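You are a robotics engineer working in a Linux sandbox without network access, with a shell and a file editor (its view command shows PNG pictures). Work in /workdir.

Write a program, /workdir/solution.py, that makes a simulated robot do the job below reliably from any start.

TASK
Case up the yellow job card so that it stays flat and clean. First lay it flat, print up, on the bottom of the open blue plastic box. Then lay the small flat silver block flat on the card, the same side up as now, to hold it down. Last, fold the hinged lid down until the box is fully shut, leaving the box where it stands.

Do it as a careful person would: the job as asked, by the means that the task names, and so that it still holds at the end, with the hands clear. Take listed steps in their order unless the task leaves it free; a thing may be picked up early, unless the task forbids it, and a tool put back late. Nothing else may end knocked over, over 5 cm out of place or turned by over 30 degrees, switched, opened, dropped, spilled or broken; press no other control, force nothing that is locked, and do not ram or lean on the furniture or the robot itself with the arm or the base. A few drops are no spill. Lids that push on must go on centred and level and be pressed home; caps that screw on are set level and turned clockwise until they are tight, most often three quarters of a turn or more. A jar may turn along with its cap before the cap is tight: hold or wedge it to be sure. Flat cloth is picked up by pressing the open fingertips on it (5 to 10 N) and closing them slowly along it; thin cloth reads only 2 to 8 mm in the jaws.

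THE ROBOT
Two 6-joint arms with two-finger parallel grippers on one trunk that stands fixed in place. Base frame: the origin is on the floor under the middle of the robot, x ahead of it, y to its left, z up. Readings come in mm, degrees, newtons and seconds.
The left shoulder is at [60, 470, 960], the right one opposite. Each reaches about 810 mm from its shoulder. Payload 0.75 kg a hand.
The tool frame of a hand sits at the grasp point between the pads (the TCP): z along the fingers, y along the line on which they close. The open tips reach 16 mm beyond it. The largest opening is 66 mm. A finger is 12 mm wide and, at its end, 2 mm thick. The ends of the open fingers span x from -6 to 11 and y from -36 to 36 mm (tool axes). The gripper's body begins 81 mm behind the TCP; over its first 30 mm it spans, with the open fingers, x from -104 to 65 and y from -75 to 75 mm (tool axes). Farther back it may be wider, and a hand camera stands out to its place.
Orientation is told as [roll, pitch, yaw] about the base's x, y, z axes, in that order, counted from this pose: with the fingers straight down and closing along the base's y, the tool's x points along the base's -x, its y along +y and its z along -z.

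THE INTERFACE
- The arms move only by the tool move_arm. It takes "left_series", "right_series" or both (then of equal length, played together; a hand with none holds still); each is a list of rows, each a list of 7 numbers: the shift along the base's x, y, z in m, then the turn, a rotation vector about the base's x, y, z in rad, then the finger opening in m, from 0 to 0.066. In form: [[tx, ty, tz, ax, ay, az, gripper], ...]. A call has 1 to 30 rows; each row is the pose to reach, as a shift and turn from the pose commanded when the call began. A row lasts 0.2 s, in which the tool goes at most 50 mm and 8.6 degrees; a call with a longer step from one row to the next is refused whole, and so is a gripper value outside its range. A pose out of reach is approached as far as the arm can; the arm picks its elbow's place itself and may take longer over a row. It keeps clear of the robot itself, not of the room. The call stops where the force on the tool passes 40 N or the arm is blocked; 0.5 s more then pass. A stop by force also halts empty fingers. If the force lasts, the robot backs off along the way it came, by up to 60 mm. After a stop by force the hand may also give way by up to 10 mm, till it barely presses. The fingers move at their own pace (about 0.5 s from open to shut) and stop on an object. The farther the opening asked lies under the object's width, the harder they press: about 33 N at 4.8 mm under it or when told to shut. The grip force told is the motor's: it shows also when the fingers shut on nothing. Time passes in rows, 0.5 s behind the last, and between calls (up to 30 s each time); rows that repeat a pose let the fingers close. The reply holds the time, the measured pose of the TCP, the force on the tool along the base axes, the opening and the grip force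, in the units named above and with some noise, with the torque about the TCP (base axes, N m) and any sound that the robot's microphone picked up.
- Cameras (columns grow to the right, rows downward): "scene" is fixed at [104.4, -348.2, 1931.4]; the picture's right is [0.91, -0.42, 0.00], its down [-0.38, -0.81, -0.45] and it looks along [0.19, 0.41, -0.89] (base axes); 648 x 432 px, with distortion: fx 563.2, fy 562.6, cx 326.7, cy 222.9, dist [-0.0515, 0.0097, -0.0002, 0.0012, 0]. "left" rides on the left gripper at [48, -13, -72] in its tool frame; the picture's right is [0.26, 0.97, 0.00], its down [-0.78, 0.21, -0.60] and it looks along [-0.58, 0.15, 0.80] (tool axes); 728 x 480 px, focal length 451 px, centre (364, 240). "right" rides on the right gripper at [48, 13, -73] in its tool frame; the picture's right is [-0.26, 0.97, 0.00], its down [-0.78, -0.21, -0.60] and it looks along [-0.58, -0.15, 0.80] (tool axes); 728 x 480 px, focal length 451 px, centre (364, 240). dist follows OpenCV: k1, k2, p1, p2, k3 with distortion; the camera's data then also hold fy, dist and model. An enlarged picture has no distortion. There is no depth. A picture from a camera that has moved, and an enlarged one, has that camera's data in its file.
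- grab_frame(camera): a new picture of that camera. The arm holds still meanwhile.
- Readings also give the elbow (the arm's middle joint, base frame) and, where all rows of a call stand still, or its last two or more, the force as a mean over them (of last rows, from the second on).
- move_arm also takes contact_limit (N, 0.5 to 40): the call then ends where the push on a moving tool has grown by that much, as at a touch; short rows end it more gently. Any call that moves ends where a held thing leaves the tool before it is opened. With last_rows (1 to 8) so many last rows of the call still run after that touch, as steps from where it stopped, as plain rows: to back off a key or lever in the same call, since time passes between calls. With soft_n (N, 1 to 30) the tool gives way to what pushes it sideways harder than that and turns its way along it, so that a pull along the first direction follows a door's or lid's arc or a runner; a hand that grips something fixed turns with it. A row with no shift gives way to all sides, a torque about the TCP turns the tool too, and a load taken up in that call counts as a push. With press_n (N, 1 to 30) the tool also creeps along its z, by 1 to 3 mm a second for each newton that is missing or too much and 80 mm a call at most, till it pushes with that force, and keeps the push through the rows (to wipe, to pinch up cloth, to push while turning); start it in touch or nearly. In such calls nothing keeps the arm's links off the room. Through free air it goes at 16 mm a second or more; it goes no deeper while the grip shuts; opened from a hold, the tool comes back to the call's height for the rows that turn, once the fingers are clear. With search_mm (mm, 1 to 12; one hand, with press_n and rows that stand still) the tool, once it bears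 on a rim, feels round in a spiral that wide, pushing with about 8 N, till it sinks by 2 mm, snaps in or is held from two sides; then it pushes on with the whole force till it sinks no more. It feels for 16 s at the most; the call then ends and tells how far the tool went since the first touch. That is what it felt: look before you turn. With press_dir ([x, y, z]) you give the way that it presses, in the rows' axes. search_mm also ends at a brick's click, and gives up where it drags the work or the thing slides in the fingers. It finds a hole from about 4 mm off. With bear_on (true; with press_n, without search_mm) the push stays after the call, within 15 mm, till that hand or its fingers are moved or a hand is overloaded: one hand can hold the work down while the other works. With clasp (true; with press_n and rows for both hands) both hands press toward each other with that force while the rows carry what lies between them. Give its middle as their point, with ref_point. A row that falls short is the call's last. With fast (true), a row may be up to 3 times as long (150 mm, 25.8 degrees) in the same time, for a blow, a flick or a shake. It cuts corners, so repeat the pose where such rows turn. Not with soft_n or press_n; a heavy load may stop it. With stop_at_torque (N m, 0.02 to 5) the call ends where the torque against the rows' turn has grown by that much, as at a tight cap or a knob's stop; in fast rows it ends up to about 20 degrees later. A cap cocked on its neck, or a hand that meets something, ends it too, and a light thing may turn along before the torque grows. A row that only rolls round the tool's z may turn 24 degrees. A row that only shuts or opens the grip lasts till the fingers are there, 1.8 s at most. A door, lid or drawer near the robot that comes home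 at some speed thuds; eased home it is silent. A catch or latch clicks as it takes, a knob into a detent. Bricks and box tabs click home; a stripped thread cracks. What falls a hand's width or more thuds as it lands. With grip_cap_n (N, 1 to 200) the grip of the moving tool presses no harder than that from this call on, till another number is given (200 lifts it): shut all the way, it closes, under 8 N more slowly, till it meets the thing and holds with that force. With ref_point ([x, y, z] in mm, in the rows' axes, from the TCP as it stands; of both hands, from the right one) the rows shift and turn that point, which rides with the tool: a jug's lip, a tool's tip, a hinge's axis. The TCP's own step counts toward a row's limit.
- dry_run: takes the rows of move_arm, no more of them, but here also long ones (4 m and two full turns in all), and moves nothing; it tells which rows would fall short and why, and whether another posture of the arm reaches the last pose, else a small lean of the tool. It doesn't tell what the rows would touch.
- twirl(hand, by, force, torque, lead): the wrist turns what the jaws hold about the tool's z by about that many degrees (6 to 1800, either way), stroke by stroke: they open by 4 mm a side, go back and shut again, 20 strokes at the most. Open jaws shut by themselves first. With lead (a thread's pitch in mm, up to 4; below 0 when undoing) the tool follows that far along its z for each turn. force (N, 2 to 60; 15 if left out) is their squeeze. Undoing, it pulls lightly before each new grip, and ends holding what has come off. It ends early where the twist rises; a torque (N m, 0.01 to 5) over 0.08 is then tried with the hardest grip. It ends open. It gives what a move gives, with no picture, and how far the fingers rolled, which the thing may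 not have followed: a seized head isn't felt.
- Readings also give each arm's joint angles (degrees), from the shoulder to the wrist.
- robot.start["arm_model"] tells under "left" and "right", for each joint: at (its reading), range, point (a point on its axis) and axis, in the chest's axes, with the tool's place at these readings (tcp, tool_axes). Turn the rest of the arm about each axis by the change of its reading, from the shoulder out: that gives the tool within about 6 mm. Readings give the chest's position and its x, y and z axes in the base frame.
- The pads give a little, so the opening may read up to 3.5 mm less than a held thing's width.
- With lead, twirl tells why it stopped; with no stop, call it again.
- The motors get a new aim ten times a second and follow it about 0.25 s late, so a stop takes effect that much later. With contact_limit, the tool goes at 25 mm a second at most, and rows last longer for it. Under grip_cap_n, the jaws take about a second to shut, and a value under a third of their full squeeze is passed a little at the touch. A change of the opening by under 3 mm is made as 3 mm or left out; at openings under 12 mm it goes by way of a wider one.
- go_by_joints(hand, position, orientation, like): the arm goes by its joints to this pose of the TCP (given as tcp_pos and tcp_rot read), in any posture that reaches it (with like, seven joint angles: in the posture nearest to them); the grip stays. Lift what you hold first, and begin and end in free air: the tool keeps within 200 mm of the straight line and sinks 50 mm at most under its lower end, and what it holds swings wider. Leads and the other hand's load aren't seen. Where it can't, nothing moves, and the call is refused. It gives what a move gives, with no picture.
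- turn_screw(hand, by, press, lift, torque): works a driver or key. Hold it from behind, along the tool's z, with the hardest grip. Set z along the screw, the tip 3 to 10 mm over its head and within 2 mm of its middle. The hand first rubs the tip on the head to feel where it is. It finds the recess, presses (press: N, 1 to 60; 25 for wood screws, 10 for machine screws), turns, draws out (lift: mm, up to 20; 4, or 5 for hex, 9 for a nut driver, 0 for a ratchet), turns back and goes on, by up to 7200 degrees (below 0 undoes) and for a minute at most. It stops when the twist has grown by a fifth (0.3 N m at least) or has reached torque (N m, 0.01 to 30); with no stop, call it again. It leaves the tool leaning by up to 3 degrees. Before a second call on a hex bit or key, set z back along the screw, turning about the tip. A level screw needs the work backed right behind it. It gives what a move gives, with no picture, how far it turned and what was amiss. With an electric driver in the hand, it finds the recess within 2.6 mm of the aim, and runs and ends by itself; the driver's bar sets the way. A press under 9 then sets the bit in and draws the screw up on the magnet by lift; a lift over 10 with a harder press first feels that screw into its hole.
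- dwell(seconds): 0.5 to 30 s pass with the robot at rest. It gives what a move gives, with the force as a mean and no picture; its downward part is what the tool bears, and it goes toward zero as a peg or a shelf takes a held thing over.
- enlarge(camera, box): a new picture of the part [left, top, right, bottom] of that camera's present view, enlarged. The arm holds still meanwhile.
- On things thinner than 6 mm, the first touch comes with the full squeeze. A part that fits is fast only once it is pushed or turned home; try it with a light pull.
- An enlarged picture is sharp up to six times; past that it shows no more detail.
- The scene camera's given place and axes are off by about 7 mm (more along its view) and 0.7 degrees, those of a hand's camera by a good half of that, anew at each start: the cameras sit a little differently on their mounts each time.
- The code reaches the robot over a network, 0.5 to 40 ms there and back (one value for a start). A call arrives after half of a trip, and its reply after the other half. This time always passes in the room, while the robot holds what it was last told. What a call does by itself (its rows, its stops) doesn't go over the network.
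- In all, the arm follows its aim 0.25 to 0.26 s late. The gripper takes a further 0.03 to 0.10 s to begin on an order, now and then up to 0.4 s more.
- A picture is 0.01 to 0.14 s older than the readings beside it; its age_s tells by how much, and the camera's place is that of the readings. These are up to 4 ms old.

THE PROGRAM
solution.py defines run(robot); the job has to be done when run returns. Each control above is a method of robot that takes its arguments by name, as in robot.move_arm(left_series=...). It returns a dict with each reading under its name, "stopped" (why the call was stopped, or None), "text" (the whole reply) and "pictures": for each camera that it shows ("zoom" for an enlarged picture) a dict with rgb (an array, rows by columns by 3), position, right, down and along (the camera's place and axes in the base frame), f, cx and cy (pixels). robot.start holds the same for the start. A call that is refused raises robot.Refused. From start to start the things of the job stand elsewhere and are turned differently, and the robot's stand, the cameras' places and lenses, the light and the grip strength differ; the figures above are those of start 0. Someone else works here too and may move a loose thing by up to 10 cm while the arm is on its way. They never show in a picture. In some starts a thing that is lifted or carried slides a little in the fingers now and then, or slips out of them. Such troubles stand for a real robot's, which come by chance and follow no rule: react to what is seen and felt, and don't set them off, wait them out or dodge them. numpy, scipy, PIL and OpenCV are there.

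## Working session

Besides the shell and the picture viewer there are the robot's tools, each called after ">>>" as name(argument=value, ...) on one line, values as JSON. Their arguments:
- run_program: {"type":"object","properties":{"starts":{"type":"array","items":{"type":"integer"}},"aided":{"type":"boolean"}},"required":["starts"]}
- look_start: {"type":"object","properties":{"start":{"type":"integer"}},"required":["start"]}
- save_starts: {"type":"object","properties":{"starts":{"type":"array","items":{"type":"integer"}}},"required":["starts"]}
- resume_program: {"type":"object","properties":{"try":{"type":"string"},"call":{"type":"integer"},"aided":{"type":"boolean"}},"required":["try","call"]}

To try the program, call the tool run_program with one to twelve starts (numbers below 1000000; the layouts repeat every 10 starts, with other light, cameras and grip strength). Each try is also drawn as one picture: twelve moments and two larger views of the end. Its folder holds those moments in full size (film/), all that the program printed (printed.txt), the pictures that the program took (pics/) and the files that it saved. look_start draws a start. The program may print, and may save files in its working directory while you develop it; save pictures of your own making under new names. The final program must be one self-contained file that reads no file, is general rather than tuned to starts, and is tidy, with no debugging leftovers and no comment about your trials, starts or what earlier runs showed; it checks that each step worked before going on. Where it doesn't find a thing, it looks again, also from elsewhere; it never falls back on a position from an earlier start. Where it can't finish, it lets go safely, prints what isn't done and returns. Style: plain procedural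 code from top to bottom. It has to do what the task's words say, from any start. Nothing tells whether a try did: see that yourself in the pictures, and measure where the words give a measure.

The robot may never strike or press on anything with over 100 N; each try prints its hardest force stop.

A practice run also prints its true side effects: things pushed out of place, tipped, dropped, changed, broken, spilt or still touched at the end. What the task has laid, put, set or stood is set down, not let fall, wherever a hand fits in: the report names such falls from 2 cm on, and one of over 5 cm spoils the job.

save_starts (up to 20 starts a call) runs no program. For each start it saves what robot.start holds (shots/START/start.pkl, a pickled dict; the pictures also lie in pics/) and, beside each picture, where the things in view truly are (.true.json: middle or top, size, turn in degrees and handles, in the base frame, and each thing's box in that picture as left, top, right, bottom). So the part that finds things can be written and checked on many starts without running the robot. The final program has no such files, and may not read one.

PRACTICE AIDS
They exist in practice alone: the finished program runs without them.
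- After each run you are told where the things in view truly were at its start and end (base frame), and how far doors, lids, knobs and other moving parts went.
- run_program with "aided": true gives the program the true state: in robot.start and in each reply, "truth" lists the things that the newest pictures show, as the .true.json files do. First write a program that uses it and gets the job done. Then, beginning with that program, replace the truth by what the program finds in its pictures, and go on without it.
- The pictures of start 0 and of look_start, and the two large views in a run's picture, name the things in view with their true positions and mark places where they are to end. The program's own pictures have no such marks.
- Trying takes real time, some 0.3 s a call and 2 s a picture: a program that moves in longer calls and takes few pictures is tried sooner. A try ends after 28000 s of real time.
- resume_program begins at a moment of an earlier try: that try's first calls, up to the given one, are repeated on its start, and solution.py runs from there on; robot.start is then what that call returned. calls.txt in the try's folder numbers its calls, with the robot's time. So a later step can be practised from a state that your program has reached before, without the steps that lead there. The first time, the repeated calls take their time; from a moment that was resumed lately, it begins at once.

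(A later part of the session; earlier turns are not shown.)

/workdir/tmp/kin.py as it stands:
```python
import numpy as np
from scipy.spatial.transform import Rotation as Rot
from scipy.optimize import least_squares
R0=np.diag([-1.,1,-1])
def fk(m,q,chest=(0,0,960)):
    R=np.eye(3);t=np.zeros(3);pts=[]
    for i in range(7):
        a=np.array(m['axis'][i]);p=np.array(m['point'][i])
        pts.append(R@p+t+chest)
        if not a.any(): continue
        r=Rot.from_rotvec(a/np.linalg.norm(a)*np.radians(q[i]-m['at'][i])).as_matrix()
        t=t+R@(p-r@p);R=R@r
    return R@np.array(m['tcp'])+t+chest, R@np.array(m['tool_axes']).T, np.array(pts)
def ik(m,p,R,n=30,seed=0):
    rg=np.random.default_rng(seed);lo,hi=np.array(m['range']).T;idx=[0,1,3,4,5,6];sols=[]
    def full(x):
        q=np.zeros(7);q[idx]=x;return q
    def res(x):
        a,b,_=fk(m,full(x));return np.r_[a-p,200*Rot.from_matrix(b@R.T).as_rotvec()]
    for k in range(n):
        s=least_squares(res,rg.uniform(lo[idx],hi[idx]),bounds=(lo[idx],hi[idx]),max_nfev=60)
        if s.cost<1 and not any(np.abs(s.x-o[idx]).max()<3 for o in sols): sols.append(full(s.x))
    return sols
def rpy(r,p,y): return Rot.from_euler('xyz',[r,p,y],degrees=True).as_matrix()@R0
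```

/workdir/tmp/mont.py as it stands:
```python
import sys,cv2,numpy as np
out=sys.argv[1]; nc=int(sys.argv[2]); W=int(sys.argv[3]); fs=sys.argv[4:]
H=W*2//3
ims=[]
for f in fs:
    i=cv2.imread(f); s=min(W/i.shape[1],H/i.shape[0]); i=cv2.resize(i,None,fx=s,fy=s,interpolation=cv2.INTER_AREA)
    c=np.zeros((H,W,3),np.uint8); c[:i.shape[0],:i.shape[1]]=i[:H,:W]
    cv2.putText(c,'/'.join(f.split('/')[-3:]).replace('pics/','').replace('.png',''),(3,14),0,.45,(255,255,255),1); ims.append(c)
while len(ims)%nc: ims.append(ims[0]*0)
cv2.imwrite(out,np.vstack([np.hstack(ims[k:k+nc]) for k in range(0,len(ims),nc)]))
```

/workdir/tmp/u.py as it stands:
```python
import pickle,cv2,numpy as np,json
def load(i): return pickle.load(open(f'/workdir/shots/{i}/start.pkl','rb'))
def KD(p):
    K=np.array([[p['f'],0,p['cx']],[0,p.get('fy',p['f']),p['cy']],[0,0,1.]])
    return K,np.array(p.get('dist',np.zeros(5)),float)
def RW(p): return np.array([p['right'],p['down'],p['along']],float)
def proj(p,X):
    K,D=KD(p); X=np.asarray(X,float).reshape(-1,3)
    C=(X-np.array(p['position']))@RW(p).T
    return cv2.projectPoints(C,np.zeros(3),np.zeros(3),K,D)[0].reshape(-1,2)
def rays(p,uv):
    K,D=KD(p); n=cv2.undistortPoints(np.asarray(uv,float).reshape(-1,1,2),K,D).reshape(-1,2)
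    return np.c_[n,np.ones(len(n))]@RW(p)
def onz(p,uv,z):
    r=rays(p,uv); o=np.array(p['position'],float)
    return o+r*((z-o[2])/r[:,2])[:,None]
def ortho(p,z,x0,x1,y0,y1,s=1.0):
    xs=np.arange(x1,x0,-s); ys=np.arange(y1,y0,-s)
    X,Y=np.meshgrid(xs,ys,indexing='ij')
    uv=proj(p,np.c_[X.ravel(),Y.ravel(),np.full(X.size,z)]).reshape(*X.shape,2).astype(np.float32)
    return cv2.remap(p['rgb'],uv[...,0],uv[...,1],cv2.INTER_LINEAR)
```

View /workdir/tmp/a.png

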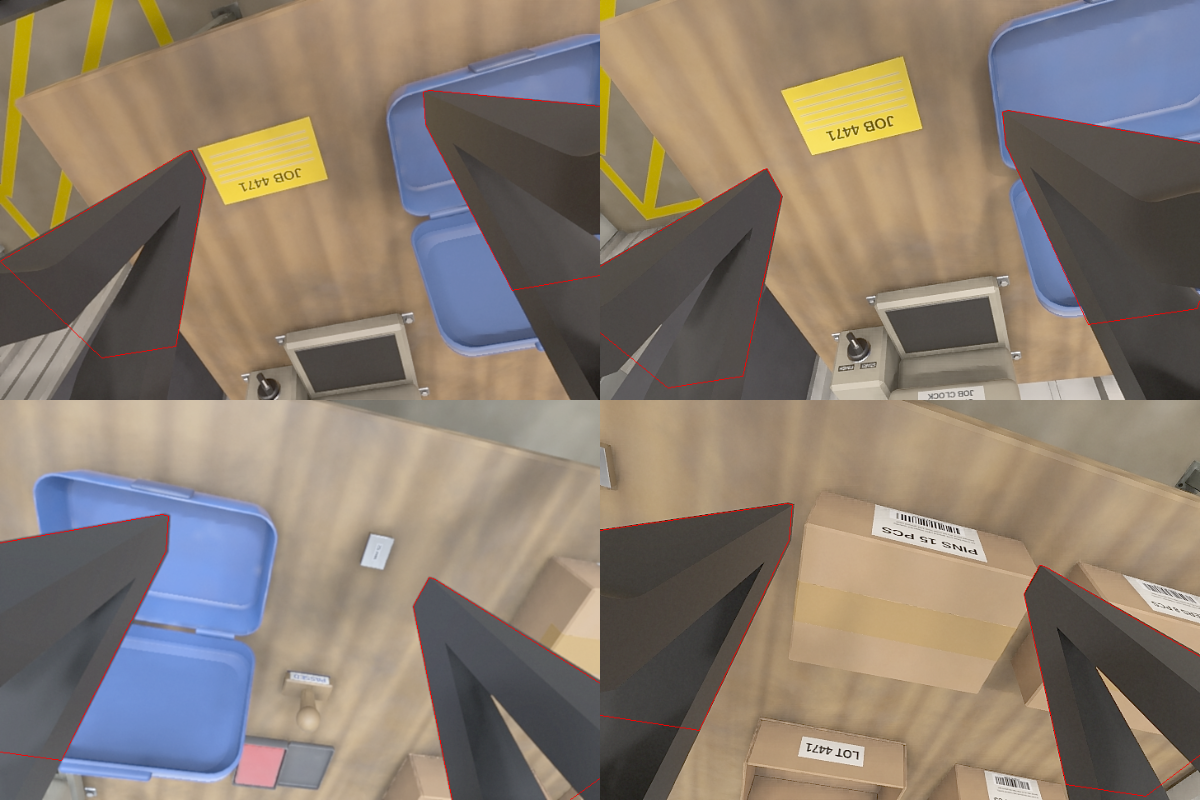

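```bash
cd /workdir
cat > lib.py <<'EOF'
import numpy as np
import cv2
from scipy.optimize import least_squares
from scipy.spatial.transform import Rotation

CARD = np.array([76.0, 127.0, 1.5])
FINGER = np.array([[-1.4, 0, 16], [8.1, 0, 16], [-1.4, 1.4, 16], [8.1, 1.4, 16],
                   [-16.8, 3.8, -30], [16.8, 3.8, -30], [-16.8, 23.1, -30], [16.8, 23.1, -30]])
DOWN = np.diag([-1.0, 1.0, -1.0])
now = {}
aim = {}
mount = {"left": np.zeros(3), "right": np.zeros(3)}

def turn(x=0.0, y=0.0, z=0.0):
    return Rotation.from_euler("xyz", [x, y, z], degrees=True).as_matrix()

def tcp(hand):
    return np.array(now[hand + "_tcp_pos"], float), turn(*now[hand + "_tcp_rot"]) @ DOWN

def note(reply):
    now.update(reply)
    return reply

def move(robot, hand, path, opening, step=35.0, spin=7.0, **options):
    """path: list of (position, axes)"""
    poses = []
    p0, r0 = aim[hand]
    for p, r in path:
        w = Rotation.from_matrix(r @ r0.T).as_rotvec()
        n = int(max(np.linalg.norm(p - p0) / step, np.degrees(np.linalg.norm(w)) / spin)) + 1
        poses += [(p0 + (p - p0) * k / n, Rotation.from_rotvec(w * k / n).as_matrix() @ r0) for k in range(1, n + 1)]
        p0, r0 = np.array(p, float), r
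    for first in range(0, len(poses), 30):
        p0, r0 = aim[hand]
        part = poses[first:first + 30]
        rows = [[*((p - p0) / 1000), *Rotation.from_matrix(r @ r0.T).as_rotvec(), opening / 1000] for p, r in part]
        reply = note(robot.move_arm(**{hand + "_series": np.array(rows).tolist()}, **options))
        if reply["stopped"]:
            aim[hand] = tcp(hand)
            return reply["stopped"]
        aim[hand] = part[-1]
    return None

def cuboid(size):
    return np.array([[x, y, z] for x in (-.5, .5) for y in (-.5, .5) for z in (0, 1)]) * size

def finger_solids(width):
    return [(FINGER + [0, width / 2, 0]) * [1, side, 1] for side in (1, -1)]

def pixels(view, points):
    c = (points - view["at"]) @ view["axes"].T
    return c[:, :2] / np.maximum(c[:, 2:], 5.0) * view["f"] + view["centre"]

def outside(view, solids, points):
    result = np.full(len(points), np.inf)
    for solid in solids:
        flat = pixels(view, solid)
        hull = flat[cv2.convexHull(flat.astype(np.float32), returnPoints=False).ravel()]
        edge = np.roll(hull, -1, 0) - hull
        normal = edge[:, ::-1] * [1, -1] / (np.linalg.norm(edge, axis=1)[:, None] + 1e-9)
        result = np.minimum(result, (points @ normal.T - (hull * normal).sum(1)).max(1))
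    return result

def make_view(picture):
    return {"rgb": cv2.GaussianBlur(picture["rgb"].astype(np.float32), (0, 0), 1.0), "f": picture["f"],
            "centre": np.array([picture["cx"], picture["cy"]]), "at": np.array(picture["position"], float),
            "axes": np.array([picture[k] for k in ("right", "down", "along")], float)}

def hand_view(robot, hand):
    view = make_view(note(robot.grab_frame(camera=hand))["pictures"][hand])
    p, r = tcp(hand)
    view["at"] = view["at"] + r @ mount[hand]
    view.update(tcp=p, tool=r, fingers=[p + s @ r.T for s in finger_solids(now[hand + "_grip_width"])])
    return view
EOF
cat > exp.py <<'EOF'
import pickle
def run(robot):
    note(robot.start)
    for h in ('left','right'): aim[h]=tcp(h)
    V=[]
    def shot(h,p,R):
        s=move(robot,h,[(np.array(p,float),R@DOWN)],66)
        if s: print('STOP',s)
        v=hand_view(robot,h); v['rgb']=now['pictures'][h]['rgb']; v['hand']=h; v['q']=now[h+'_joint angles']; v['cmd']=aim[h]; v['w']=now[h+'_grip_width']; V.append(v)
    t={x['name']:x for x in robot.start['truth']}
    c=np.array(t['job card']['centre'])
    shot('right',c+[-60,0,150],turn())
    shot('right',c+[-40,0,80],turn())
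    shot('right',c+[-20,0,60],turn())
    shot('right',c+[0,0,80],turn(0,20,0))
    shot('right',c+[-20,0,60],turn())
    shot('right',c+[0,-40,80],turn(0,0,60))
    shot('right',c+[-20,-50,80],turn(30,0,0))
    shot('right',c+[-20,-90,80],turn(55,0,0))
    shot('right',c+[-20,-140,90],turn(70,0,0))
    shot('right',c+[-20,-260,90],turn(75,0,0))
    shot('right',c+[-20,-260,50],turn(88,0,0))
    shot('right',c+[-20,-260,150],turn(60,0,0))
    pickle.dump((V,t),open('V.pkl','wb'))
EOF
cat lib.py exp.py > solution.py
```

```text
(no output)
```

>>> run_program(starts=[5,2,8], aided=true)

```text
start 5: the program ran to its end; ended at 19 s after 24 calls; force stops 0; side effects: none; picture: runs/003_start5/film.png
truly, at the start (base frame, mm): job card middle [440.0, -220.0, 901.0], turned -90.0 degrees; lunch box top [460.0, 20.0, 904.0], turned -90.0 degrees; gauge block middle [420.0, 230.0, 904.0], turned 0.0 degrees; lunch box lid middle [572.0, 20.0, 1010.0], turned to 105.0 degrees (shut 0.0, open 105.0); parts carton middle [460.0, 520.0, 935.0], turned -88.0 degrees; parts carton middle [460.0, 780.0, 935.0], turned -90.0 degrees
truly, at the end (base frame, mm): job card middle [440.0, -220.0, 901.0], turned -90.0 degrees; lunch box top [460.0, 20.0, 904.0], turned -90.0 degrees; gauge block middle [420.0, 230.0, 904.0], turned 0.0 degrees; lunch box lid middle [572.0, 20.0, 1010.0], turned to 105.0 degrees (shut 0.0, open 105.0); parts carton middle [460.0, 520.0, 935.0], turned -88.0 degrees; job clock mode dial middle [784.0, -337.0, 945.0], turned to -0.0 degrees (shut 0.0, open 70.0); parts carton middle [460.0, 780.0, 935.0], turned -90.0 degrees
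truly, parts that move: lunch box lid turns from 0 (shut) to 105 (open) degrees: 105 at the start, 105 to 105 on the way, 105 at the end; stamps drawer slides from 0 (shut) to 368 (open) mm: 0 at the start, 0 to 0 on the way, 0 at the end; job clock mode dial turns from 0 (shut) to 70 (open) degrees: -0 at the start, -0 to -0 on the way, -0 at the end

start 2: the program ran to its end; ended at 17 s after 24 calls; force stops 0; side effects: none; picture: runs/003_start2/film.png
truly, at the start (base frame, mm): job card middle [390.0, -270.0, 901.0], turned -90.0 degrees; lunch box top [410.0, -30.0, 904.0], turned -90.0 degrees; gauge block middle [370.0, 180.0, 904.0], turned 0.0 degrees; lunch box lid middle [522.0, -30.0, 1010.0], turned to 105.0 degrees (shut 0.0, open 105.0); parts carton middle [410.0, 470.0, 935.0], turned -88.0 degrees; lunch box middle [410.0, -30.0, 921.0], turned -90.0 degrees; parts carton middle [410.0, 730.0, 935.0], turned -90.0 degrees
truly, at the end (base frame, mm): job card middle [390.0, -270.0, 901.0], turned -90.0 degrees; lunch box top [410.0, -30.0, 904.0], turned -90.0 degrees; gauge block middle [370.0, 180.0, 904.0], turned 0.0 degrees; lunch box lid middle [522.0, -30.0, 1010.0], turned to 105.0 degrees (shut 0.0, open 105.0); parts carton middle [410.0, 470.0, 935.0], turned -88.0 degrees; parts carton middle [410.0, 730.0, 935.0], turned -90.0 degrees; job clock mode dial middle [734.0, -387.0, 945.0], turned to -0.0 degrees (shut 0.0, open 70.0)
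truly, parts that move: lunch box lid turns from 0 (shut) to 105 (open) degrees: 105 at the start, 105 to 105 on the way, 105 at the end; stamps drawer slides from 0 (shut) to 368 (open) mm: 0 at the start, 0 to 0 on the way, 0 at the end; job clock mode dial turns from 0 (shut) to 70 (open) degrees: -0 at the start, -0 to -0 on the way, -0 at the end

start 8: the program ran to its end; ended at 19 s after 24 calls; force stops 0; side effects: none; picture: runs/003_start8/film.png
truly, at the start (base frame, mm): job card middle [440.0, -220.0, 901.0], turned -90.0 degrees; lunch box top [460.0, 20.0, 904.0], turned -90.0 degrees; gauge block middle [420.0, 230.0, 904.0], turned 0.0 degrees; lunch box lid middle [572.0, 20.0, 1010.0], turned to 105.0 degrees (shut 0.0, open 105.0); parts carton middle [460.0, 520.0, 935.0], turned -88.0 degrees; parts carton middle [460.0, 780.0, 935.0], turned -90.0 degrees
truly, at the end (base frame, mm): job card middle [384.0, -191.0, 901.0], turned -89.0 degrees; lunch box top [460.0, 20.0, 904.0], turned -90.0 degrees; gauge block middle [420.0, 230.0, 904.0], turned 0.0 degrees; lunch box lid middle [572.0, 20.0, 1010.0], turned to 105.0 degrees (shut 0.0, open 105.0); parts carton middle [460.0, 520.0, 935.0], turned -88.0 degrees; job clock mode dial middle [784.0, -337.0, 945.0], turned to -0.0 degrees (shut 0.0, open 70.0); parts carton middle [460.0, 780.0, 935.0], turned -90.0 degrees
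truly, parts that move: lunch box lid turns from 0 (shut) to 105 (open) degrees: 105 at the start, 105 to 105 on the way, 105 at the end; stamps drawer slides from 0 (shut) to 368 (open) mm: 0 at the start, 0 to 0 on the way, 0 at the end; job clock mode dial turns from 0 (shut) to 70 (open) degrees: -0 at the start, -0 to -0 on the way, -0 at the end
```

```bash
cd /workdir; cat >> lib.py <<'EOF'

def outline(mask, usable=None, least=40):
    mask = cv2.morphologyEx(mask.astype(np.uint8), cv2.MORPH_OPEN, np.ones((3, 3), np.uint8))
    found = [c[:, 0] for c in cv2.findContours(mask, cv2.RETR_EXTERNAL, cv2.CHAIN_APPROX_NONE)[0] if len(c) >= least]
    points = np.vstack(found + [np.zeros((0, 2), int)])
    inner = (points > 2).all(1) & (points < np.array(mask.shape[::-1]) - 3).all(1)
    points = points[inner]
    if usable is not None:
        points = points[usable[points[:, 1], points[:, 0]]]
    return points.astype(float)

def calibrate(view, hand):
    rgb = view["rgb"]
    points = outline((np.ptp(rgb, axis=2) < 0.28 * rgb.max(2) + 6) & (rgb.max(2) < 95), least=200)
    tips = pixels(view, np.array([f[:4].mean(0) for f in view["fingers"]]))
    points = points[np.linalg.norm(points[:, None] - tips, axis=2).min(1) < 150][::2]
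    def misfit(shift):
        return outside({**view, "at": view["at"] + view["tool"] @ shift}, view["fingers"], points) + 0.5
    shift = np.zeros(3)
    for scale in (20, 6, 1.5):
        shift = least_squares(misfit, shift, loss="cauchy", f_scale=scale).x
    return shift, (np.abs(misfit(shift)) < 2).mean()

def yellow(rgb):
    red, green, blue = np.moveaxis(rgb, 2, 0)
    score = np.minimum(red, green) - blue
    return score > max(0.5 * (np.percentile(score, 99.8) + np.median(score)), 80)

def clear_of_fingers(view, margin=7):
    covered = np.zeros(view["rgb"].shape[:2], np.uint8)
    for solid in view["fingers"]:
        longer = np.vstack([solid, solid[4:] + 0.5 * (solid[4:] - solid[:4])])
        cv2.fillConvexPoly(covered, cv2.convexHull(np.clip(pixels(view, longer), -9000, 9000).astype(np.int32)), 1)
    return cv2.dilate(covered, np.ones((2 * margin + 1,) * 2, np.uint8)) == 0
EOF
cat > tmp/an.py <<'EOF'
import sys,pickle; sys.path.insert(0,'.')
from lib import *
np.set_printoptions(precision=1,suppress=True,linewidth=200)
ims=[]
for run in sys.argv[1:]:
    V,t=pickle.load(open(run+'/V.pkl','rb'))
    c=np.array(t['job card']['centre']); c[2]=900
    if 'start8' in run: c=np.array([384,-191,900.])
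    sh=None
    for v in V:
        raw=v['rgb']; v['rgb']=cv2.GaussianBlur(raw.astype(np.float32),(0,0),1.0)
        s,q=calibrate(v,'right')
        if sh is None: sh=s
        v['at']=v['at']+v['tool']@sh
        pts=outline(yellow(v['rgb']),clear_of_fingers(v),150)[::3]
        def solids(x):
            E=Rotation.from_rotvec(np.radians(x[3:])).as_matrix()
            return [v['tcp']+(cuboid(CARD)+c-v['tcp']-x[:3])@E]
        def res(x): return np.r_[outside(v,solids(x),pts)+.5,x/5]
        x=np.zeros(6)
        for fs in (30,8,1.5): x=least_squares(res,x,loss='cauchy',f_scale=fs).x
        print('cal',s,round(q,2),'| q',np.array(v['q']),'lag',v['tcp']-v['cmd'][0],np.degrees(Rotation.from_matrix(v['tool']@v['cmd'][1].T).as_rotvec()),'| err',x[:3],x[3:],len(pts),np.median(np.abs(res(x))).round(2))
        im=raw.copy()
        for u in pts: cv2.circle(im,(int(u[0]),int(u[1])),1,(255,0,0),-1)
        cv2.polylines(im,[cv2.convexHull(pixels(v,solids(x)[0]).astype(np.int32))],True,(0,255,0),1)
        ims.append(cv2.resize(im,(330,218),interpolation=cv2.INTER_AREA))
    print()
cv2.imwrite('tmp/a.png',np.vstack([np.hstack(ims[k:k+4]) for k in (0,4,8)])[:,:,::-1])
EOF
python3 tmp/an.py runs/003_start5 runs/003_start2 runs/003_start8
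```

```text
cal [-0.4 -1.5  5.2] 0.82 | q [38.1  8.5  0.  81.3 -0.1 91.1 38.1] lag [-4.7 -3.3 -1.7] [-0.6  0.6  0. ] | err [  69.    39.6 -141.3] [ -8.8 -48.8  -6.9] 278 1.34
cal [-0.5 -1.2  4.6] 0.65 | q [36.5 12.9  0.  87.8 -0.1 79.3 36.5] lag [-2.4 -0.2  2.9] [-0.  -0.1  0. ] | err [-61.3  14.9 -15.7] [ -0.7 -23.1   1.2] 849 17.93
cal [-2.3 -3.6 12.7] 0.31 | q [35.2 17.1  0.  86.4 -0.1 77.4 35.1] lag [-5.  -0.5 -1.4] [-0.6  0.6  0. ] | err [-34.7   2.8  -7. ] [ -0.7 -36.9   1.5] 1145 20.63
cal [-2.8 -3.7 12.7] 0.31 | q [ 29.6  32.8   0.   59.7   9.2 104.9  31. ] lag [-1.7  0.3 -2.6] [-0.9 -0.4 -0.2] | err [-60.8   3.5 -18. ] [ -0.5 -55.8   0.8] 896 19.41
cal [-2.7 -3.5 12.9] 0.33 | q [34.8 19.4  0.  85.1 -0.2 77.7 34.7] lag [  0.5  -0.1 -12.7] [-1.4  1.7  0.1] | err [-26.4   8.4  -2.6] [ -4.2 -36.6  -0.7] 1196 22.7
cal [-2.8 -3.3 13.2] 0.41 | q [ 29.1  17.5   0.   85.2   0.2  79.5 -30.9] lag [ -2.6   0.7 -18.2] [-0.9  1.9 -0.1] | err [-30.7   4.6  -1.7] [ -2.6 -18.8   0.5] 335 0.85
cal [-2.2 -3.8 13.1] 0.44 | q [ 16.    7.4   0.  103.1  30.9  65.9   4. ] lag [ -1.    0.4 -11.4] [-1.3  1.4  0.3] | err [-30.8   2.6 -11.1] [ -3.5 -31.8  -0. ] 431 1.8
cal [ 0.5 -0.6  2.6] 0.43 | q [ -0.3   7.4   0.  112.7  57.9  72.7 -25.6] lag [-1.  -0.3  0.8] [-1.  -0.5 -0.3] | err [-4.9 -0.9 -5.9] [-2.4 -1.2  1.2] 215 0.22
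cal [  7.6   8.4 -26.7] 0.17 | q [-12.1  12.6   0.  113.8  66.6  86.4 -37.8] lag [-0.7  0.1 -0.3] [-0.9  0.  -0.8] | err [-6.2 -1.  -8. ] [-2.  -0.5  1.2] 167 0.22
cal [  8.9  10.  -31.7] 0.22 | q [-29.5  21.3   0.  104.2  60.1 103.3 -42.2] lag [-3.1  1.4  0. ] [-0.2  0.9 -0.7] | err [-3.9  0.6 -9.1] [-1.8 -0.2  1.5] 89 0.23
cal [ 11.3  10.1 -24.1] 0.19 | q [-30.5  32.2   0.  105.   65.3 107.6 -51.7] lag [-1.1 -0.9  1.2] [-0.8  0.2 -0.7] | err [-5.1 -0.9 -8.2] [-2.2 -0.1  1.9] 93 0.24
cal [-0.4 -1.4  4. ] 0.29 | q [-27.4  12.8   0.   97.5  52.8 102.6 -29.6] lag [ -0.4  -1.1 -11.5] [ 1.5  2.  -0.8] | err [-7.  -6.3 -3.1] [-1.7 -0.4  0.6] 84 0.28

cal [-8.  -0.5  6.6] 0.66 | q [36.5 -3.4  0.  96.   0.  88.5 36.5] lag [ 1.6  0.6 -1.3] [-0.6  0.8 -0.1] | err [ 0.7 -0.5  1. ] [-2.1 -1.4  0. ] 227 0.23
cal [-7.9 -0.7  6.7] 0.52 | q [ 34.5  -0.3   0.  104.5   0.2  75.3  34.5] lag [-1.4 -0.5  6.4] [ 0.5 -0.4 -0.1] | err [-38.1 -37.9 -30.7] [ 14.5 -39.6  11.4] 1012 17.93
cal [-8.1 -0.7  7.2] 0.55 | q [ 32.9   3.3   0.  104.6   0.3  72.2  32.9] lag [-6.6 -2.7  3.4] [ 0.2  0.1 -0.1] | err [-35.  -10.5 -11.2] [  1.9 -39.    2.4] 1096 22.84
cal [-10.2  -3.6  13.4] 0.49 | q [26.5 17.   0.  84.5  8.9 95.9 26.3] lag [-4.1 -3.7  0.5] [ 0.2 -0.5 -0.4] | err [-40.1 -43.7 -45.1] [ 24.3 -59.5   9.9] 821 18.62
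cal [-10.1  -3.3  13.3] 0.5 | q [ 32.3   5.2   0.  103.7   0.6  72.4  32. ] lag [-1.8 -2.9 -4.1] [-0.2  1.3  0.1] | err [-54.2  -2.  -24.1] [ -1.3 -46.8   0.7] 1141 20.89
cal [-8.9 -2.   9.2] 0.45 | q [ 25.2   4.4   0.  101.6   1.1  76.3 -34.9] lag [-3.1 -2.2 -8.5] [-0.   2.6 -0.2] | err [-33.6  -0.1  -5.5] [ -4.  -19.6  -1.1] 313 0.72
cal [-10.1  -3.5  12.7] 0.52 | q [  8.7  -4.1   0.  116.2  32.6  67.7  -3.9] lag [-0.9 -1.7 -3. ] [0.1 1.  0.2] | err [-37.9   3.1 -18.7] [ -5.3 -33.7  -0.5] 579 5.01
cal [-5.4  2.3 -0.7] 0.25 | q [-10.4  -0.5   0.  122.6  55.4  79.  -32.7] lag [-1.5 -2.5  5.4] [-0.  -0.8 -0.4] | err [-5.9  3.6 -6.1] [-2.2  1.5  2. ] 223 0.2
cal [ -1.1  10.  -25.8] 0.16 | q [-23.    7.5   0.  121.9  60.8  93.9 -43.6] lag [-4.7 -0.5  1.8] [ 0.5  0.7 -0.8] | err [-6.   4.  -5.7] [-1.4  1.8  2.5] 181 0.23
cal [  0.1  11.6 -29.4] 0.2 | q [-39.8  19.8   0.  107.4  52.9 109.9 -48.2] lag [-3.4 -0.4  0.7] [ 0.8  0.8 -0.8] | err [-2.8  6.  -4.7] [-0.7  2.3  2.7] 95 0.21
cal [  0.5  12.3 -31.8] 0.16 | q [-40.7  30.9   0.  107.6  56.7 113.5 -56.1] lag [-0.8 -3.6  4.3] [ 0.   0.2 -0.8] | err [-3.2  1.  -1.2] [-1.1  2.1  3.4] 97 0.23
cal [-7.9 -0.9  5.5] 0.38 | q [-37.8  10.5   0.  100.5  48.3 110.2 -36.4] lag [ 0.4 -3.7 -6.5] [ 2.6  1.7 -0.8] | err [-4.   0.3 -5.2] [-0.7  2.6  1.7] 79 0.2

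cal [0.5 0.9 6.2] 0.67 | q [38.   8.7  0.  81.3 -0.2 90.8 37.7] lag [-3.3 -3.2 -3.4] [-0.7  0.5  0.2] | err [-172.1   36.3  -83.1] [  1.4 -44.1  -1.3] 753 10.51
cal [-0.7 -0.2 11.7] 0.42 | q [36.7 12.9  0.  87.8 -0.2 79.1 36.6] lag [-2.9  0.9  2.8] [ 0.  -0.3  0.1] | err [ 13.3  62.9 -94.3] [-24.4 101.3  11.5] 996 17.4
cal [-0.4 -0.2 13. ] 0.36 | q [35.1 16.8  0.  87.  -0.2 77.  35. ] lag [-5.9 -2.4 -2.5] [-0.6  0.5  0.1] | err [23.9  1.8  0. ] [ 9.3 -0.3 -0.6] 629 27.58
cal [0.7 2.1 6.1] 0.82 | q [ 29.5  32.1   0.   61.2   9.4 104.   30.5] lag [-3.8 -0.9 -4.1] [-0.6 -0.3  0. ] | err [ -0.8 -27.3 -88.5] [ 26.4  66.1 -17.7] 537 8.87
cal [0.7 2.1 6. ] 0.39 | q [34.8 19.1  0.  85.8  0.  77.1 34.4] lag [ -0.6  -0.5 -13.4] [-1.1  1.6  0.3] | err [ 20.3 -21.  -52.4] [ 26.6  79.7 -11.5] 557 8.05
cal [0.6 1.8 6. ] 0.6 | q [ 29.2  17.6   0.   85.2   0.1  79.8 -30.6] lag [ -3.9   0.4 -18.6] [-1.1  2.3 -0.3] | err [  1.8  25.5 -84.3] [-32.7  53.8  27.2] 539 23.54
cal [-0.7  0.5  9.1] 0.39 | q [ 15.9   7.1   0.  103.6  31.3  65.5   3.2] lag [ -1.5   0.8 -10.8] [-0.9  0.9  0.6] | err [-36.6  66.6 -45.7] [ 27.7 -64.3  35.6] 230 2.26
cal [1.3 2.5 3.6] 0.38 | q [ -0.2   7.4   0.  112.8  58.1  72.6 -25.5] lag [-1.1  0.9  0.9] [-0.9 -0.4 -0.4] | err [  0.1  -1.4 -30.3] [20.4 -5.8 -9.2] 132 6.07
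cal [ 12.3  14.4 -26. ] 0.17 | q [-12.   12.5   0.  113.5  66.7  86.6 -37.4] lag [0.1 0.7 2. ] [-0.8  0.  -0.7] | err [  0.5  -0.5 -51.9] [26.7 -2.1 -7.1] 66 3.0
cal [-2.9 -0.1 -0. ] 0.19 | q [-29.2  21.5   0.  104.5  60.4 103.1 -42.5] lag [-2.9  4.  -1. ] [ 0.2  0.9 -0.6] | err [0. 0. 0.] [0. 0. 0.] 0 0.0
cal [  8.8  11.9 -25.7] 0.15 | q [-30.3  32.    0.  105.1  65.5 107.4 -51.5] lag [-0.4  0.6  1.9] [-0.9  0.2 -0.7] | err [0. 0. 0.] [0. 0. 0.] 0 0.0
cal [-2.1  0.9 -3.4] 0.14 | q [-27.3  12.6   0.   98.   53.  102.5 -29.6] lag [ -1.8   0.2 -11.6] [ 1.7  2.  -0.7] | err [0. 0. 0.] [0. 0. 0.] 0 0.0
```

View /workdir/tmp/a.png

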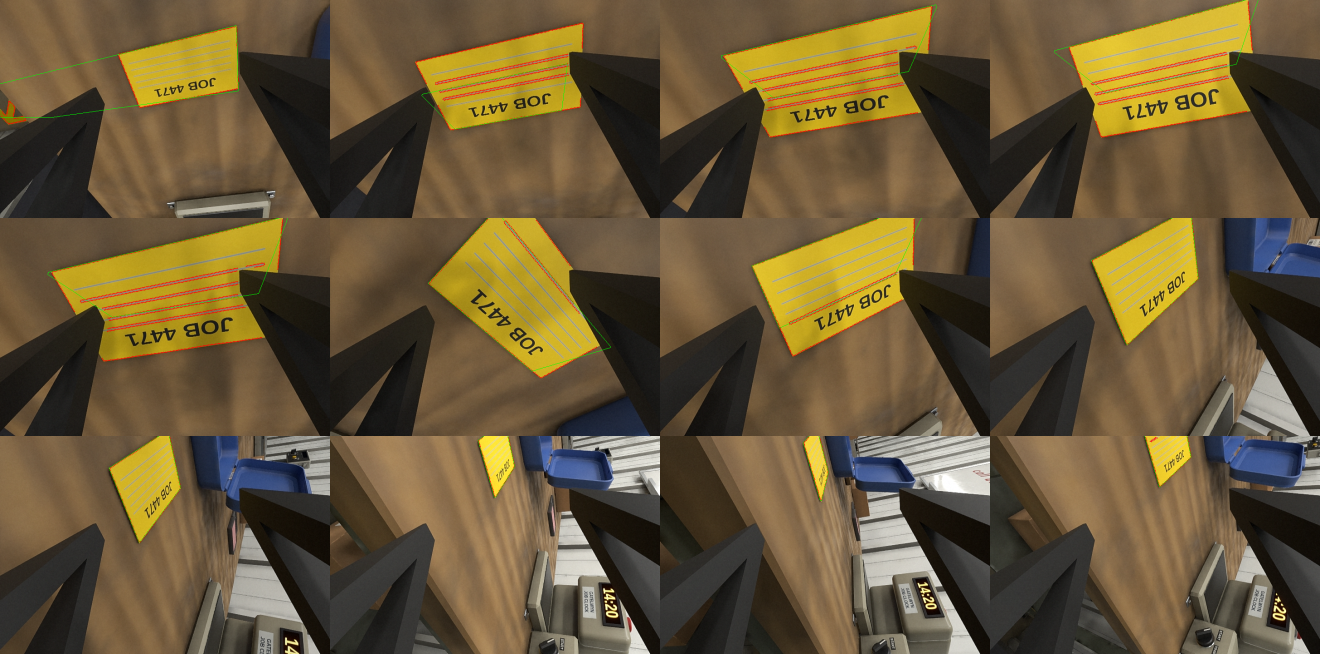

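```bash
cd /workdir; python3 - <<'EOF'
s=open('lib.py').read()
a=s.index('def calibrate'); b=s.index('def yellow')
s=s[:a]+'''def calibrate(view, hand):
    """The camera's offset on its mount (tool axes) that lays the finger model on the dark fingers."""
    light = np.log(view["rgb"].max(2) + 10)
    samples, normals = [], []
    for solid in view["fingers"]:
        ring = cv2.convexHull(pixels(view, solid).astype(np.float32), returnPoints=False).ravel()
        for a, b in zip(ring, np.roll(ring, -1)):
            if min(a, b) < 4:
                du, dv = np.diff(pixels(view, solid[[a, b]]), axis=0)[0]
                share = np.linspace(0.1, 0.9, 10) if max(a, b) < 4 else np.linspace(0.02, 0.55, 16)
                if np.hypot(du, dv) > 12:
                    samples += [solid[min(a, b)] + s * (solid[max(a, b)] - solid[min(a, b)]) for s in share]
                    normals += [np.array([dv, -du]) / np.hypot(du, dv)] * len(share)
    samples, normals = np.array(samples), np.array(normals)
    best = np.zeros(3)
    for pitch, count, reach in ((1.25, 12, 5.0), (0.4, 5, 2.5), (0.12, 5, 1.5)):
        shifts = best + pitch * np.mgrid[(slice(-count, count + 1),) * 3].reshape(3, -1).T
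        flat = pixels(view, (samples - (shifts @ view["tool"].T)[:, None]).reshape(-1, 3)).reshape(len(shifts), -1, 2)
        inner, outer = (cv2.remap(light, (flat + side * reach * normals).astype(np.float32), None, cv2.INTER_LINEAR,
                                  borderMode=cv2.BORDER_REPLICATE) for side in (-1, 1))
        score = np.tanh((outer - inner) / 0.5).mean(1)
        best = shifts[score.argmax()]
    return best, score.max()

def rim_points(mask, usable):
    """Points on the convex outline of a blob that are neither at a finger nor at the picture's border."""
    points = outline(mask, None, 20)
    if len(points) < 20: return points
    hull = np.zeros(mask.shape, np.uint8)
    cv2.polylines(hull, [cv2.convexHull(np.argwhere(mask)[:, ::-1].astype(np.int32))], True, 1, 5)
    u, v = points.astype(int).T
    return points[(hull[v, u] > 0) & usable[v, u]]

def blob_near(mask, spot, bridge=7):
    count, labels, stats, middles = cv2.connectedComponentsWithStats(cv2.dilate(mask.astype(np.uint8), np.ones((bridge, bridge), np.uint8)))
    if count < 2: return mask
    k = 1 + np.argmax(stats[1:, 4] / (60 + np.linalg.norm(middles[1:] - spot, axis=1))**2)
    return mask & (labels == k)

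'''+s[b:]
open('lib.py','w').write(s)
s=open('tmp/an.py').read()
s=s.replace("pts=outline(yellow(v['rgb']),clear_of_fingers(v),150)[::3]","pts=rim_points(blob_near(yellow(v['rgb']),pixels(v,c[None])[0]),clear_of_fingers(v))[::3]")
s=s.replace("'lag',v['tcp']-v['cmd'][0],np.degrees(Rotation.from_matrix(v['tool']@v['cmd'][1].T).as_rotvec()),","")
open('tmp/an.py','w').write(s)
EOF
time python3 tmp/an.py runs/003_start5 runs/003_start2 runs/003_start8
```

```text
cal [-0.1 -1.2  4. ] 0.88 | q [38.1  8.5  0.  81.3 -0.1 91.1 38.1] | err [-1.8  1.8 -1.6] [-0.1 -2.4  1.3] 221 0.25
cal [-0.1 -1.   3.1] 0.87 | q [36.5 12.9  0.  87.8 -0.1 79.3 36.5] | err [-1.5  3.5 -0.1] [-0.1 -2.2  1.6] 276 0.25
cal [ 0.  -1.   3.6] 0.89 | q [35.2 17.1  0.  86.4 -0.1 77.4 35.1] | err [-2.   3.3 -0.8] [-0.2 -2.2  1.7] 325 0.26
cal [-0.3 -1.1  3.8] 0.88 | q [ 29.6  32.8   0.   59.7   9.2 104.9  31. ] | err [-1.2  2.6 -4.3] [-0.2 -2.2  1. ] 308 0.25
cal [-0.4 -1.   3.9] 0.9 | q [34.8 19.4  0.  85.1 -0.2 77.7 34.7] | err [-0.2  3.8 -1.3] [-0.2 -1.8  1.5] 348 0.26
cal [-0.6 -0.7  4.2] 0.88 | q [ 29.1  17.5   0.   85.2   0.2  79.5 -30.9] | err [-0.1  3.3 -1.5] [-1.2 -1.7  1.4] 205 0.2
cal [ 0.  -1.   4.3] 0.83 | q [ 16.    7.4   0.  103.1  30.9  65.9   4. ] | err [-1.8  1.  -3.1] [-1.7 -1.9  1.5] 271 0.23
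cal [ 0.  -1.   3.9] 0.69 | q [ -0.3   7.4   0.  112.7  57.9  72.7 -25.6] | err [-4.7 -0.1 -6.8] [-2.4 -1.2  1.2] 215 0.22
cal [-0.2 -1.   4. ] 0.83 | q [-12.1  12.6   0.  113.8  66.6  86.4 -37.8] | err [-6.  -0.  -8.7] [-2.  -0.5  1.2] 167 0.22
cal [-0.2 -0.8  4.4] 0.72 | q [-29.5  21.3   0.  104.2  60.1 103.3 -42.2] | err [-3.7  1.5 -9.6] [-1.8 -0.1  1.5] 89 0.24
cal [-0.2 -0.8  4. ] 0.55 | q [-30.5  32.2   0.  105.   65.3 107.6 -51.7] | err [-4.9  0.  -8.4] [-2.2 -0.1  1.9] 93 0.23
cal [-0.4 -1.1  4.3] 0.73 | q [-27.4  12.8   0.   97.5  52.8 102.6 -29.6] | err [-3.2 -2.6 -8.1] [-1.3 -0.1  0.9] 74 0.23

cal [-8.2 -0.3  6.2] 0.8 | q [36.5 -3.4  0.  96.   0.  88.5 36.5] | err [ 0.5 -0.7  0.8] [-2.1 -1.4  0. ] 226 0.24
cal [-8.  -0.4  5.9] 0.81 | q [ 34.5  -0.3   0.  104.5   0.2  75.3  34.5] | err [ 1.  -2.6  0.5] [-2.1 -1.2  0.5] 298 0.25
cal [-8.1 -0.4  6. ] 0.76 | q [ 32.9   3.3   0.  104.6   0.3  72.2  32.9] | err [ 0.7 -2.1 -0.6] [-2.1 -1.2  0.6] 287 0.27
cal [-8.  -0.7  6.5] 0.75 | q [26.5 17.   0.  84.5  8.9 95.9 26.3] | err [ 0.3 -2.6 -2.7] [-2.5 -1.2  0.2] 284 0.25
cal [-8.  -0.4  6.4] 0.81 | q [ 32.3   5.2   0.  103.7   0.6  72.4  32. ] | err [ 1.5 -2.  -2.2] [-2.2 -0.9  0.7] 277 0.26
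cal [-8.2 -0.8  6.3] 0.73 | q [ 25.2   4.4   0.  101.6   1.1  76.3 -34.9] | err [ 1.7 -2.  -2.2] [-2.8  0.1  0. ] 192 0.22
cal [-8.1 -0.3  6.4] 0.75 | q [  8.7  -4.1   0.  116.2  32.6  67.7  -3.9] | err [-2.7  0.3 -4.9] [-3.   0.8  1.7] 251 0.25
cal [-5.8  2.1  0.6] 0.41 | q [-10.4  -0.5   0.  122.6  55.4  79.  -32.7] | err [-6.1  3.7 -6.5] [-2.2  1.5  2. ] 223 0.2
cal [-8.2 -0.4  6.2] 0.73 | q [-23.    7.5   0.  121.9  60.8  93.9 -43.6] | err [-6.2  4.2 -6.1] [-1.4  1.8  2.5] 181 0.23
cal [-8.  -0.2  6.7] 0.74 | q [-39.8  19.8   0.  107.4  52.9 109.9 -48.2] | err [-3.   6.3 -4.9] [-0.7  2.3  2.7] 95 0.21
cal [-8.1 -0.1  6.2] 0.68 | q [-40.7  30.9   0.  107.6  56.7 113.5 -56.1] | err [-3.3  1.2 -1.4] [-1.1  2.1  3.4] 97 0.23
cal [-8.2 -0.7  6.4] 0.71 | q [-37.8  10.5   0.  100.5  48.3 110.2 -36.4] | err [-4.2  0.5 -5.5] [-0.7  2.6  1.7] 79 0.21

cal [1.1 1.6 3.8] 0.9 | q [38.   8.7  0.  81.3 -0.2 90.8 37.7] | err [ 86.  -29.6 -89.1] [22.2 75.4 -8.5] 202 0.48
cal [1.4 2.2 3.9] 0.88 | q [36.7 12.9  0.  87.8 -0.2 79.1 36.6] | err [ 42.7  23.2 -31.4] [ 0.8 71.7 -2.6] 271 0.35
cal [1.5 2.2 4.3] 0.82 | q [35.1 16.8  0.  87.  -0.2 77.  35. ] | err [-28.2  11.8   0.7] [ 1.7  2.7 -2.8] 236 0.27
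cal [1.1 2.5 4.4] 0.87 | q [ 29.5  32.1   0.   61.2   9.4 104.   30.5] | err [ 27.2 -24.1 -49.7] [16.4 42.2 -7.6] 207 0.27
cal [1.1 2.6 3.6] 0.76 | q [34.8 19.1  0.  85.8  0.  77.1 34.4] | err [-0.8 -1.8  0.4] [ 1.5  3.7 -3.4] 216 0.25
cal [1.  2.2 4.2] 0.89 | q [ 29.2  17.6   0.   85.2   0.1  79.8 -30.6] | err [-3.6 -2.3  0.6] [ 1.8  2.1 -3.5] 110 0.2
cal [1.1 2.6 4.2] 0.82 | q [ 15.9   7.1   0.  103.6  31.3  65.5   3.2] | err [0.5 1.7 0.6] [ 2.2  0.1 -2.7] 137 0.23
cal [1.  2.4 4.3] 0.79 | q [ -0.2   7.4   0.  112.8  58.1  72.6 -25.5] | err [6.7 2.3 3.4] [ 3.   0.3 -2.9] 80 0.23
cal [1.1 2.2 4.4] 0.78 | q [-12.   12.5   0.  113.5  66.7  86.6 -37.4] | err [7.4 1.  3. ] [ 4.3 -0.8 -2.8] 50 0.2
cal [1.2 2.2 4.8] 0.8 | q [-29.2  21.5   0.  104.5  60.4 103.1 -42.5] | err [0.  0.3 0.8] [ 4.7  1.1 -0.5] 4 0.4
cal [1.2 2.5 3.9] 0.71 | q [-30.3  32.    0.  105.1  65.5 107.4 -51.5] | err [0. 0. 0.] [0. 0. 0.] 0 0.0
cal [1.5 2.4 4.3] 0.78 | q [-27.3  12.6   0.   98.   53.  102.5 -29.6] | err [0.  0.4 0.6] [ 4.7  0.9 -0.6] 3 0.12

real	0m5.514s
user	0m9.678s
sys	0m0.684s
```

```bash
cd /workdir
cat >> lib.py <<'EOF'

def on_plane(view, points, height):
    rays = np.c_[(points - view["centre"]) / view["f"], np.ones(len(points))] @ view["axes"]
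    return view["at"] + rays * ((height - view["at"][2]) / np.minimum(rays[:, 2], -0.05))[:, None]

def fit(view, points, solids, place, yaw, lean=(0, 0), give=(8.0, 3.0)):
    """Lay a model on outline points.  Gives its place, its yaw, the hand's true lean and the share that fits."""
    def posed(x):
        return [view["tcp"] + (s @ turn(z=x[3]).T + x[:3] - view["tcp"]) @ turn(x[4], x[5]) for s in solids]
    def misfit(x):
        return np.r_[outside(view, posed(x), points) + 0.5, 3 * (x[2] - place[2]) / give[0], 3 * (x[4:] - lean) / give[1]]
    def robust(x, scale):
        r = misfit(x)
        r[:-3] = np.sign(r[:-3]) * scale * np.sqrt(np.log1p((r[:-3] / scale) ** 2))
        r[-3:] *= scale
        return r
    x = np.r_[place, yaw, lean]
    for scale in (25, 6, 1.5):
        x = least_squares(robust, x, args=(scale,), max_nfev=30).x
    return {"place": x[:3], "yaw": x[3], "lean": x[4:], "share": (np.abs(misfit(x)[:-3]) < 2.5).mean(), "posed": posed(x)}

def rectangle(view, mask, height):
    flat = on_plane(view, np.argwhere(mask)[::7, ::-1].astype(float), height)
    middle, size, angle = cv2.minAreaRect(flat[:, :2].astype(np.float32))
    yaw = angle if size[0] < size[1] else angle + 90
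    return np.r_[middle, height], (yaw + 90) % 180 - 90, sorted(size)

def see_card(view, near):
    mask = blob_near(yellow(view["rgb"]), pixels(view, near[None])[0])
    place, yaw, size = rectangle(view, mask, near[2])
    return fit(view, rim_points(mask, clear_of_fingers(view))[::3], [cuboid(CARD)], place, yaw)
EOF
cat > exp.py <<'EOF'
np.set_printoptions(precision=1,suppress=True,linewidth=200)
def st(tag,h='right'):
    p,r=tcp(h); print(tag,'t',now['time'],'pos',p,'aim',aim[h][0],'rot',np.array(now[h+'_tcp_rot']),'F',np.array(now[h+'_wrist_force']),'w',now[h+'_grip_width'],now[h+'_finger_force'],'|',now['stopped'], [l for l in now['text'].split('\n') if not l.startswith(('left','right','chest','time'))])
def tr(robot,name='job card'):
    r=robot.grab_frame(camera='scene')
    for x in r['truth']:
        if x['name']==name and 'centre' in x: print('   TRUE',{k:v for k,v in x.items() if k in('centre','yaw','tilt','foot_top_z','now','size')}); return x
def zoom(robot,X,s):
    p=robot.start['pictures']['scene']
    c=np.array([p['right'],p['down'],p['along']])@(np.array(X)-p['position'])
    u=p['cx']+p['f']*c[0]/c[2]; v=p['cy']+p['f']*c[1]/c[2]
    robot.enlarge(camera='scene',box=[max(0,int(u-s*1.5)),max(0,int(v-s)),min(648,int(u+s*1.5)),min(432,int(v+s))])
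def show(c): print('   seen',c['place'],round(c['yaw'],1),c['lean'],round(c['share'],2))
def begin(robot):
    note(robot.start)
    for h in ('left','right'): aim[h]=tcp(h)
EOF
cat > e1.py <<'EOF'
def run(robot):
    begin(robot); h='right'
    c=np.array(tr(robot)['centre']); c[2]=900; edge=c[1]-230
    move(robot,h,[(c+[-50,0,140],DOWN)],66)
    v=hand_view(robot,h); mount[h],q=calibrate(v,h); v['at']+=v['tool']@mount[h]
    k=see_card(v,c); show(k)
    R=turn(*k['lean']).T@DOWN
    move(robot,h,[(k['place']+[-10,15,60],R)],44)
    k=see_card(hand_view(robot,h),k['place']); show(k); st('above')
    R=turn(*k['lean']).T@DOWN
    move(robot,h,[(k['place']+[3,15,28],R)],44); st('near')
    p=aim[h][0]
    move(robot,h,[(p,R)]*4,44,press_n=5); st('press')
    hand_view(robot,h)
    move(robot,h,[(aim[h][0]+[0,-100,0],R)],44,step=12,press_n=5); st('drag'); tr(robot)
    move(robot,h,[(aim[h][0]+[0,-50,0],turn(z=20)@R)],44,step=12,spin=4,press_n=5); st('drag+turn'); tr(robot)
    move(robot,h,[(aim[h][0]+[0,-52,0],R)],44,step=12,spin=4,press_n=5); st('drag+turn'); tr(robot)
    hand_view(robot,h)
    move(robot,h,[(aim[h][0]+[0,0,60],R),(aim[h][0]+[-20,-20,90],R)],44); st('up'); tr(robot)
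    move(robot,h,[aim[h]],66)
    k=see_card(hand_view(robot,h),k['place']+[0,-200,0]); show(k)
EOF
cat lib.py exp.py e1.py > solution.py
```

```text
(no output)
```

>>> run_program(starts=[5], aided=true)

```text
start 5: the program ran to its end; ended at 15 s after 19 calls; force stops 0; side effects: none; picture: runs/004_start5/film.png
truly, at the start (base frame, mm): job card middle [440.0, -220.0, 901.0], turned -90.0 degrees; lunch box top [460.0, 20.0, 904.0], turned -90.0 degrees; gauge block middle [420.0, 230.0, 904.0], turned 0.0 degrees; lunch box lid middle [572.0, 20.0, 1010.0], turned to 105.0 degrees (shut 0.0, open 105.0); parts carton middle [460.0, 520.0, 935.0], turned -88.0 degrees; parts carton middle [460.0, 780.0, 935.0], turned -90.0 degrees
truly, at the end (base frame, mm): job card middle [440.0, -421.0, 901.0], turned -89.0 degrees; lunch box top [460.0, 20.0, 904.0], turned -90.0 degrees; gauge block middle [420.0, 230.0, 904.0], turned 0.0 degrees; lunch box lid middle [572.0, 20.0, 1010.0], turned to 105.0 degrees (shut 0.0, open 105.0); parts carton middle [460.0, 520.0, 935.0], turned -88.0 degrees; job clock mode dial middle [784.0, -337.0, 945.0], turned to -0.0 degrees (shut 0.0, open 70.0); parts carton middle [460.0, 780.0, 935.0], turned -90.0 degrees
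truly, parts that move: lunch box lid turns from 0 (shut) to 105 (open) degrees: 105 at the start, 105 to 105 on the way, 105 at the end; stamps drawer slides from 0 (shut) to 368 (open) mm: 0 at the start, 0 to 0 on the way, 0 at the end; job clock mode dial turns from 0 (shut) to 70 (open) degrees: -0 at the start, -0 to -0 on the way, -0 at the end
   TRUE {'centre': [440.0, -220.0, 901.0], 'size': [127.0, 76.0, 2.0], 'yaw': -90.0, 'tilt': 0, 'foot_top_z': [900.0, 902.0]}
   seen [ 441.7 -222.   900.4] -1.4 [ 0.  -2.2] 1.0
   seen [ 441.1 -223.1  900.5] -1.6 [-0.1 -2.1] 1.0
above t 3.9 pos [ 425.9 -209.7  958.2] aim [ 431.7 -207.   960.4] rot [-1.   2.4  0.1] F [-13.7  -8.7  -2.8] w 44.1 0.0 | None ['taken']
near t 4.8 pos [ 440.1 -208.2  928.4] aim [ 444.1 -208.1  928.5] rot [-0.9  2.3  0. ] F [-11.2  -7.1   0.6] w 44.1 0.1 | None []
press t 6.1 pos [ 442.6 -206.1  919.8] aim [ 444.1 -208.1  928.5] rot [-0.3  1.7  0.1] F [4.2 2.8 7.4] w 43.9 0.1 | None []
drag t 8.5 pos [ 443.8 -300.5  918.9] aim [ 444.1 -308.1  928.5] rot [0.4 1.7 0.3] F [13.3  8.8 10.5] w 44.3 1.4 | None []
   TRUE {'centre': [442.0, -315.0, 901.0], 'size': [127.0, 76.0, 2.0], 'yaw': -89.0, 'tilt': 0, 'foot_top_z': [900.0, 902.0]}
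drag+turn t 10.3 pos [ 444.4 -349.5  918.8] aim [ 444.1 -358.1  928.5] rot [ 0.9  1.6 19.7] F [12.9  7.9 10.9] w 44.3 1.4 | None []
   TRUE {'centre': [448.0, -365.0, 901.0], 'size': [127.0, 76.0, 2.0], 'yaw': -70.0, 'tilt': 0, 'foot_top_z': [900.0, 902.0]}
drag+turn t 12.3 pos [ 444.3 -402.5  918.5] aim [ 444.1 -410.1  928.5] rot [0.5 1.5 0.4] F [11.   5.9 10.7] w 44.3 1.1 | None []
   TRUE {'centre': [442.0, -418.0, 901.0], 'size': [127.0, 76.0, 2.0], 'yaw': -89.0, 'tilt': 0, 'foot_top_z': [900.0, 902.0]}
up t 13.8 pos [ 425.  -426.8  995.7] aim [ 424.1 -430.1 1018.5] rot [-0.1  3.6  0.1] F [ 3.2  1.2 -5.7] w 44.1 0.1 | None []
   TRUE {'centre': [440.0, -421.0, 901.0], 'size': [127.0, 76.0, 2.0], 'yaw': -89.0, 'tilt': 0, 'foot_top_z': [900.0, 902.0]}
   seen [ 437.  -419.   901.8] -1.3 [-0.2  0.3] 0.87
```

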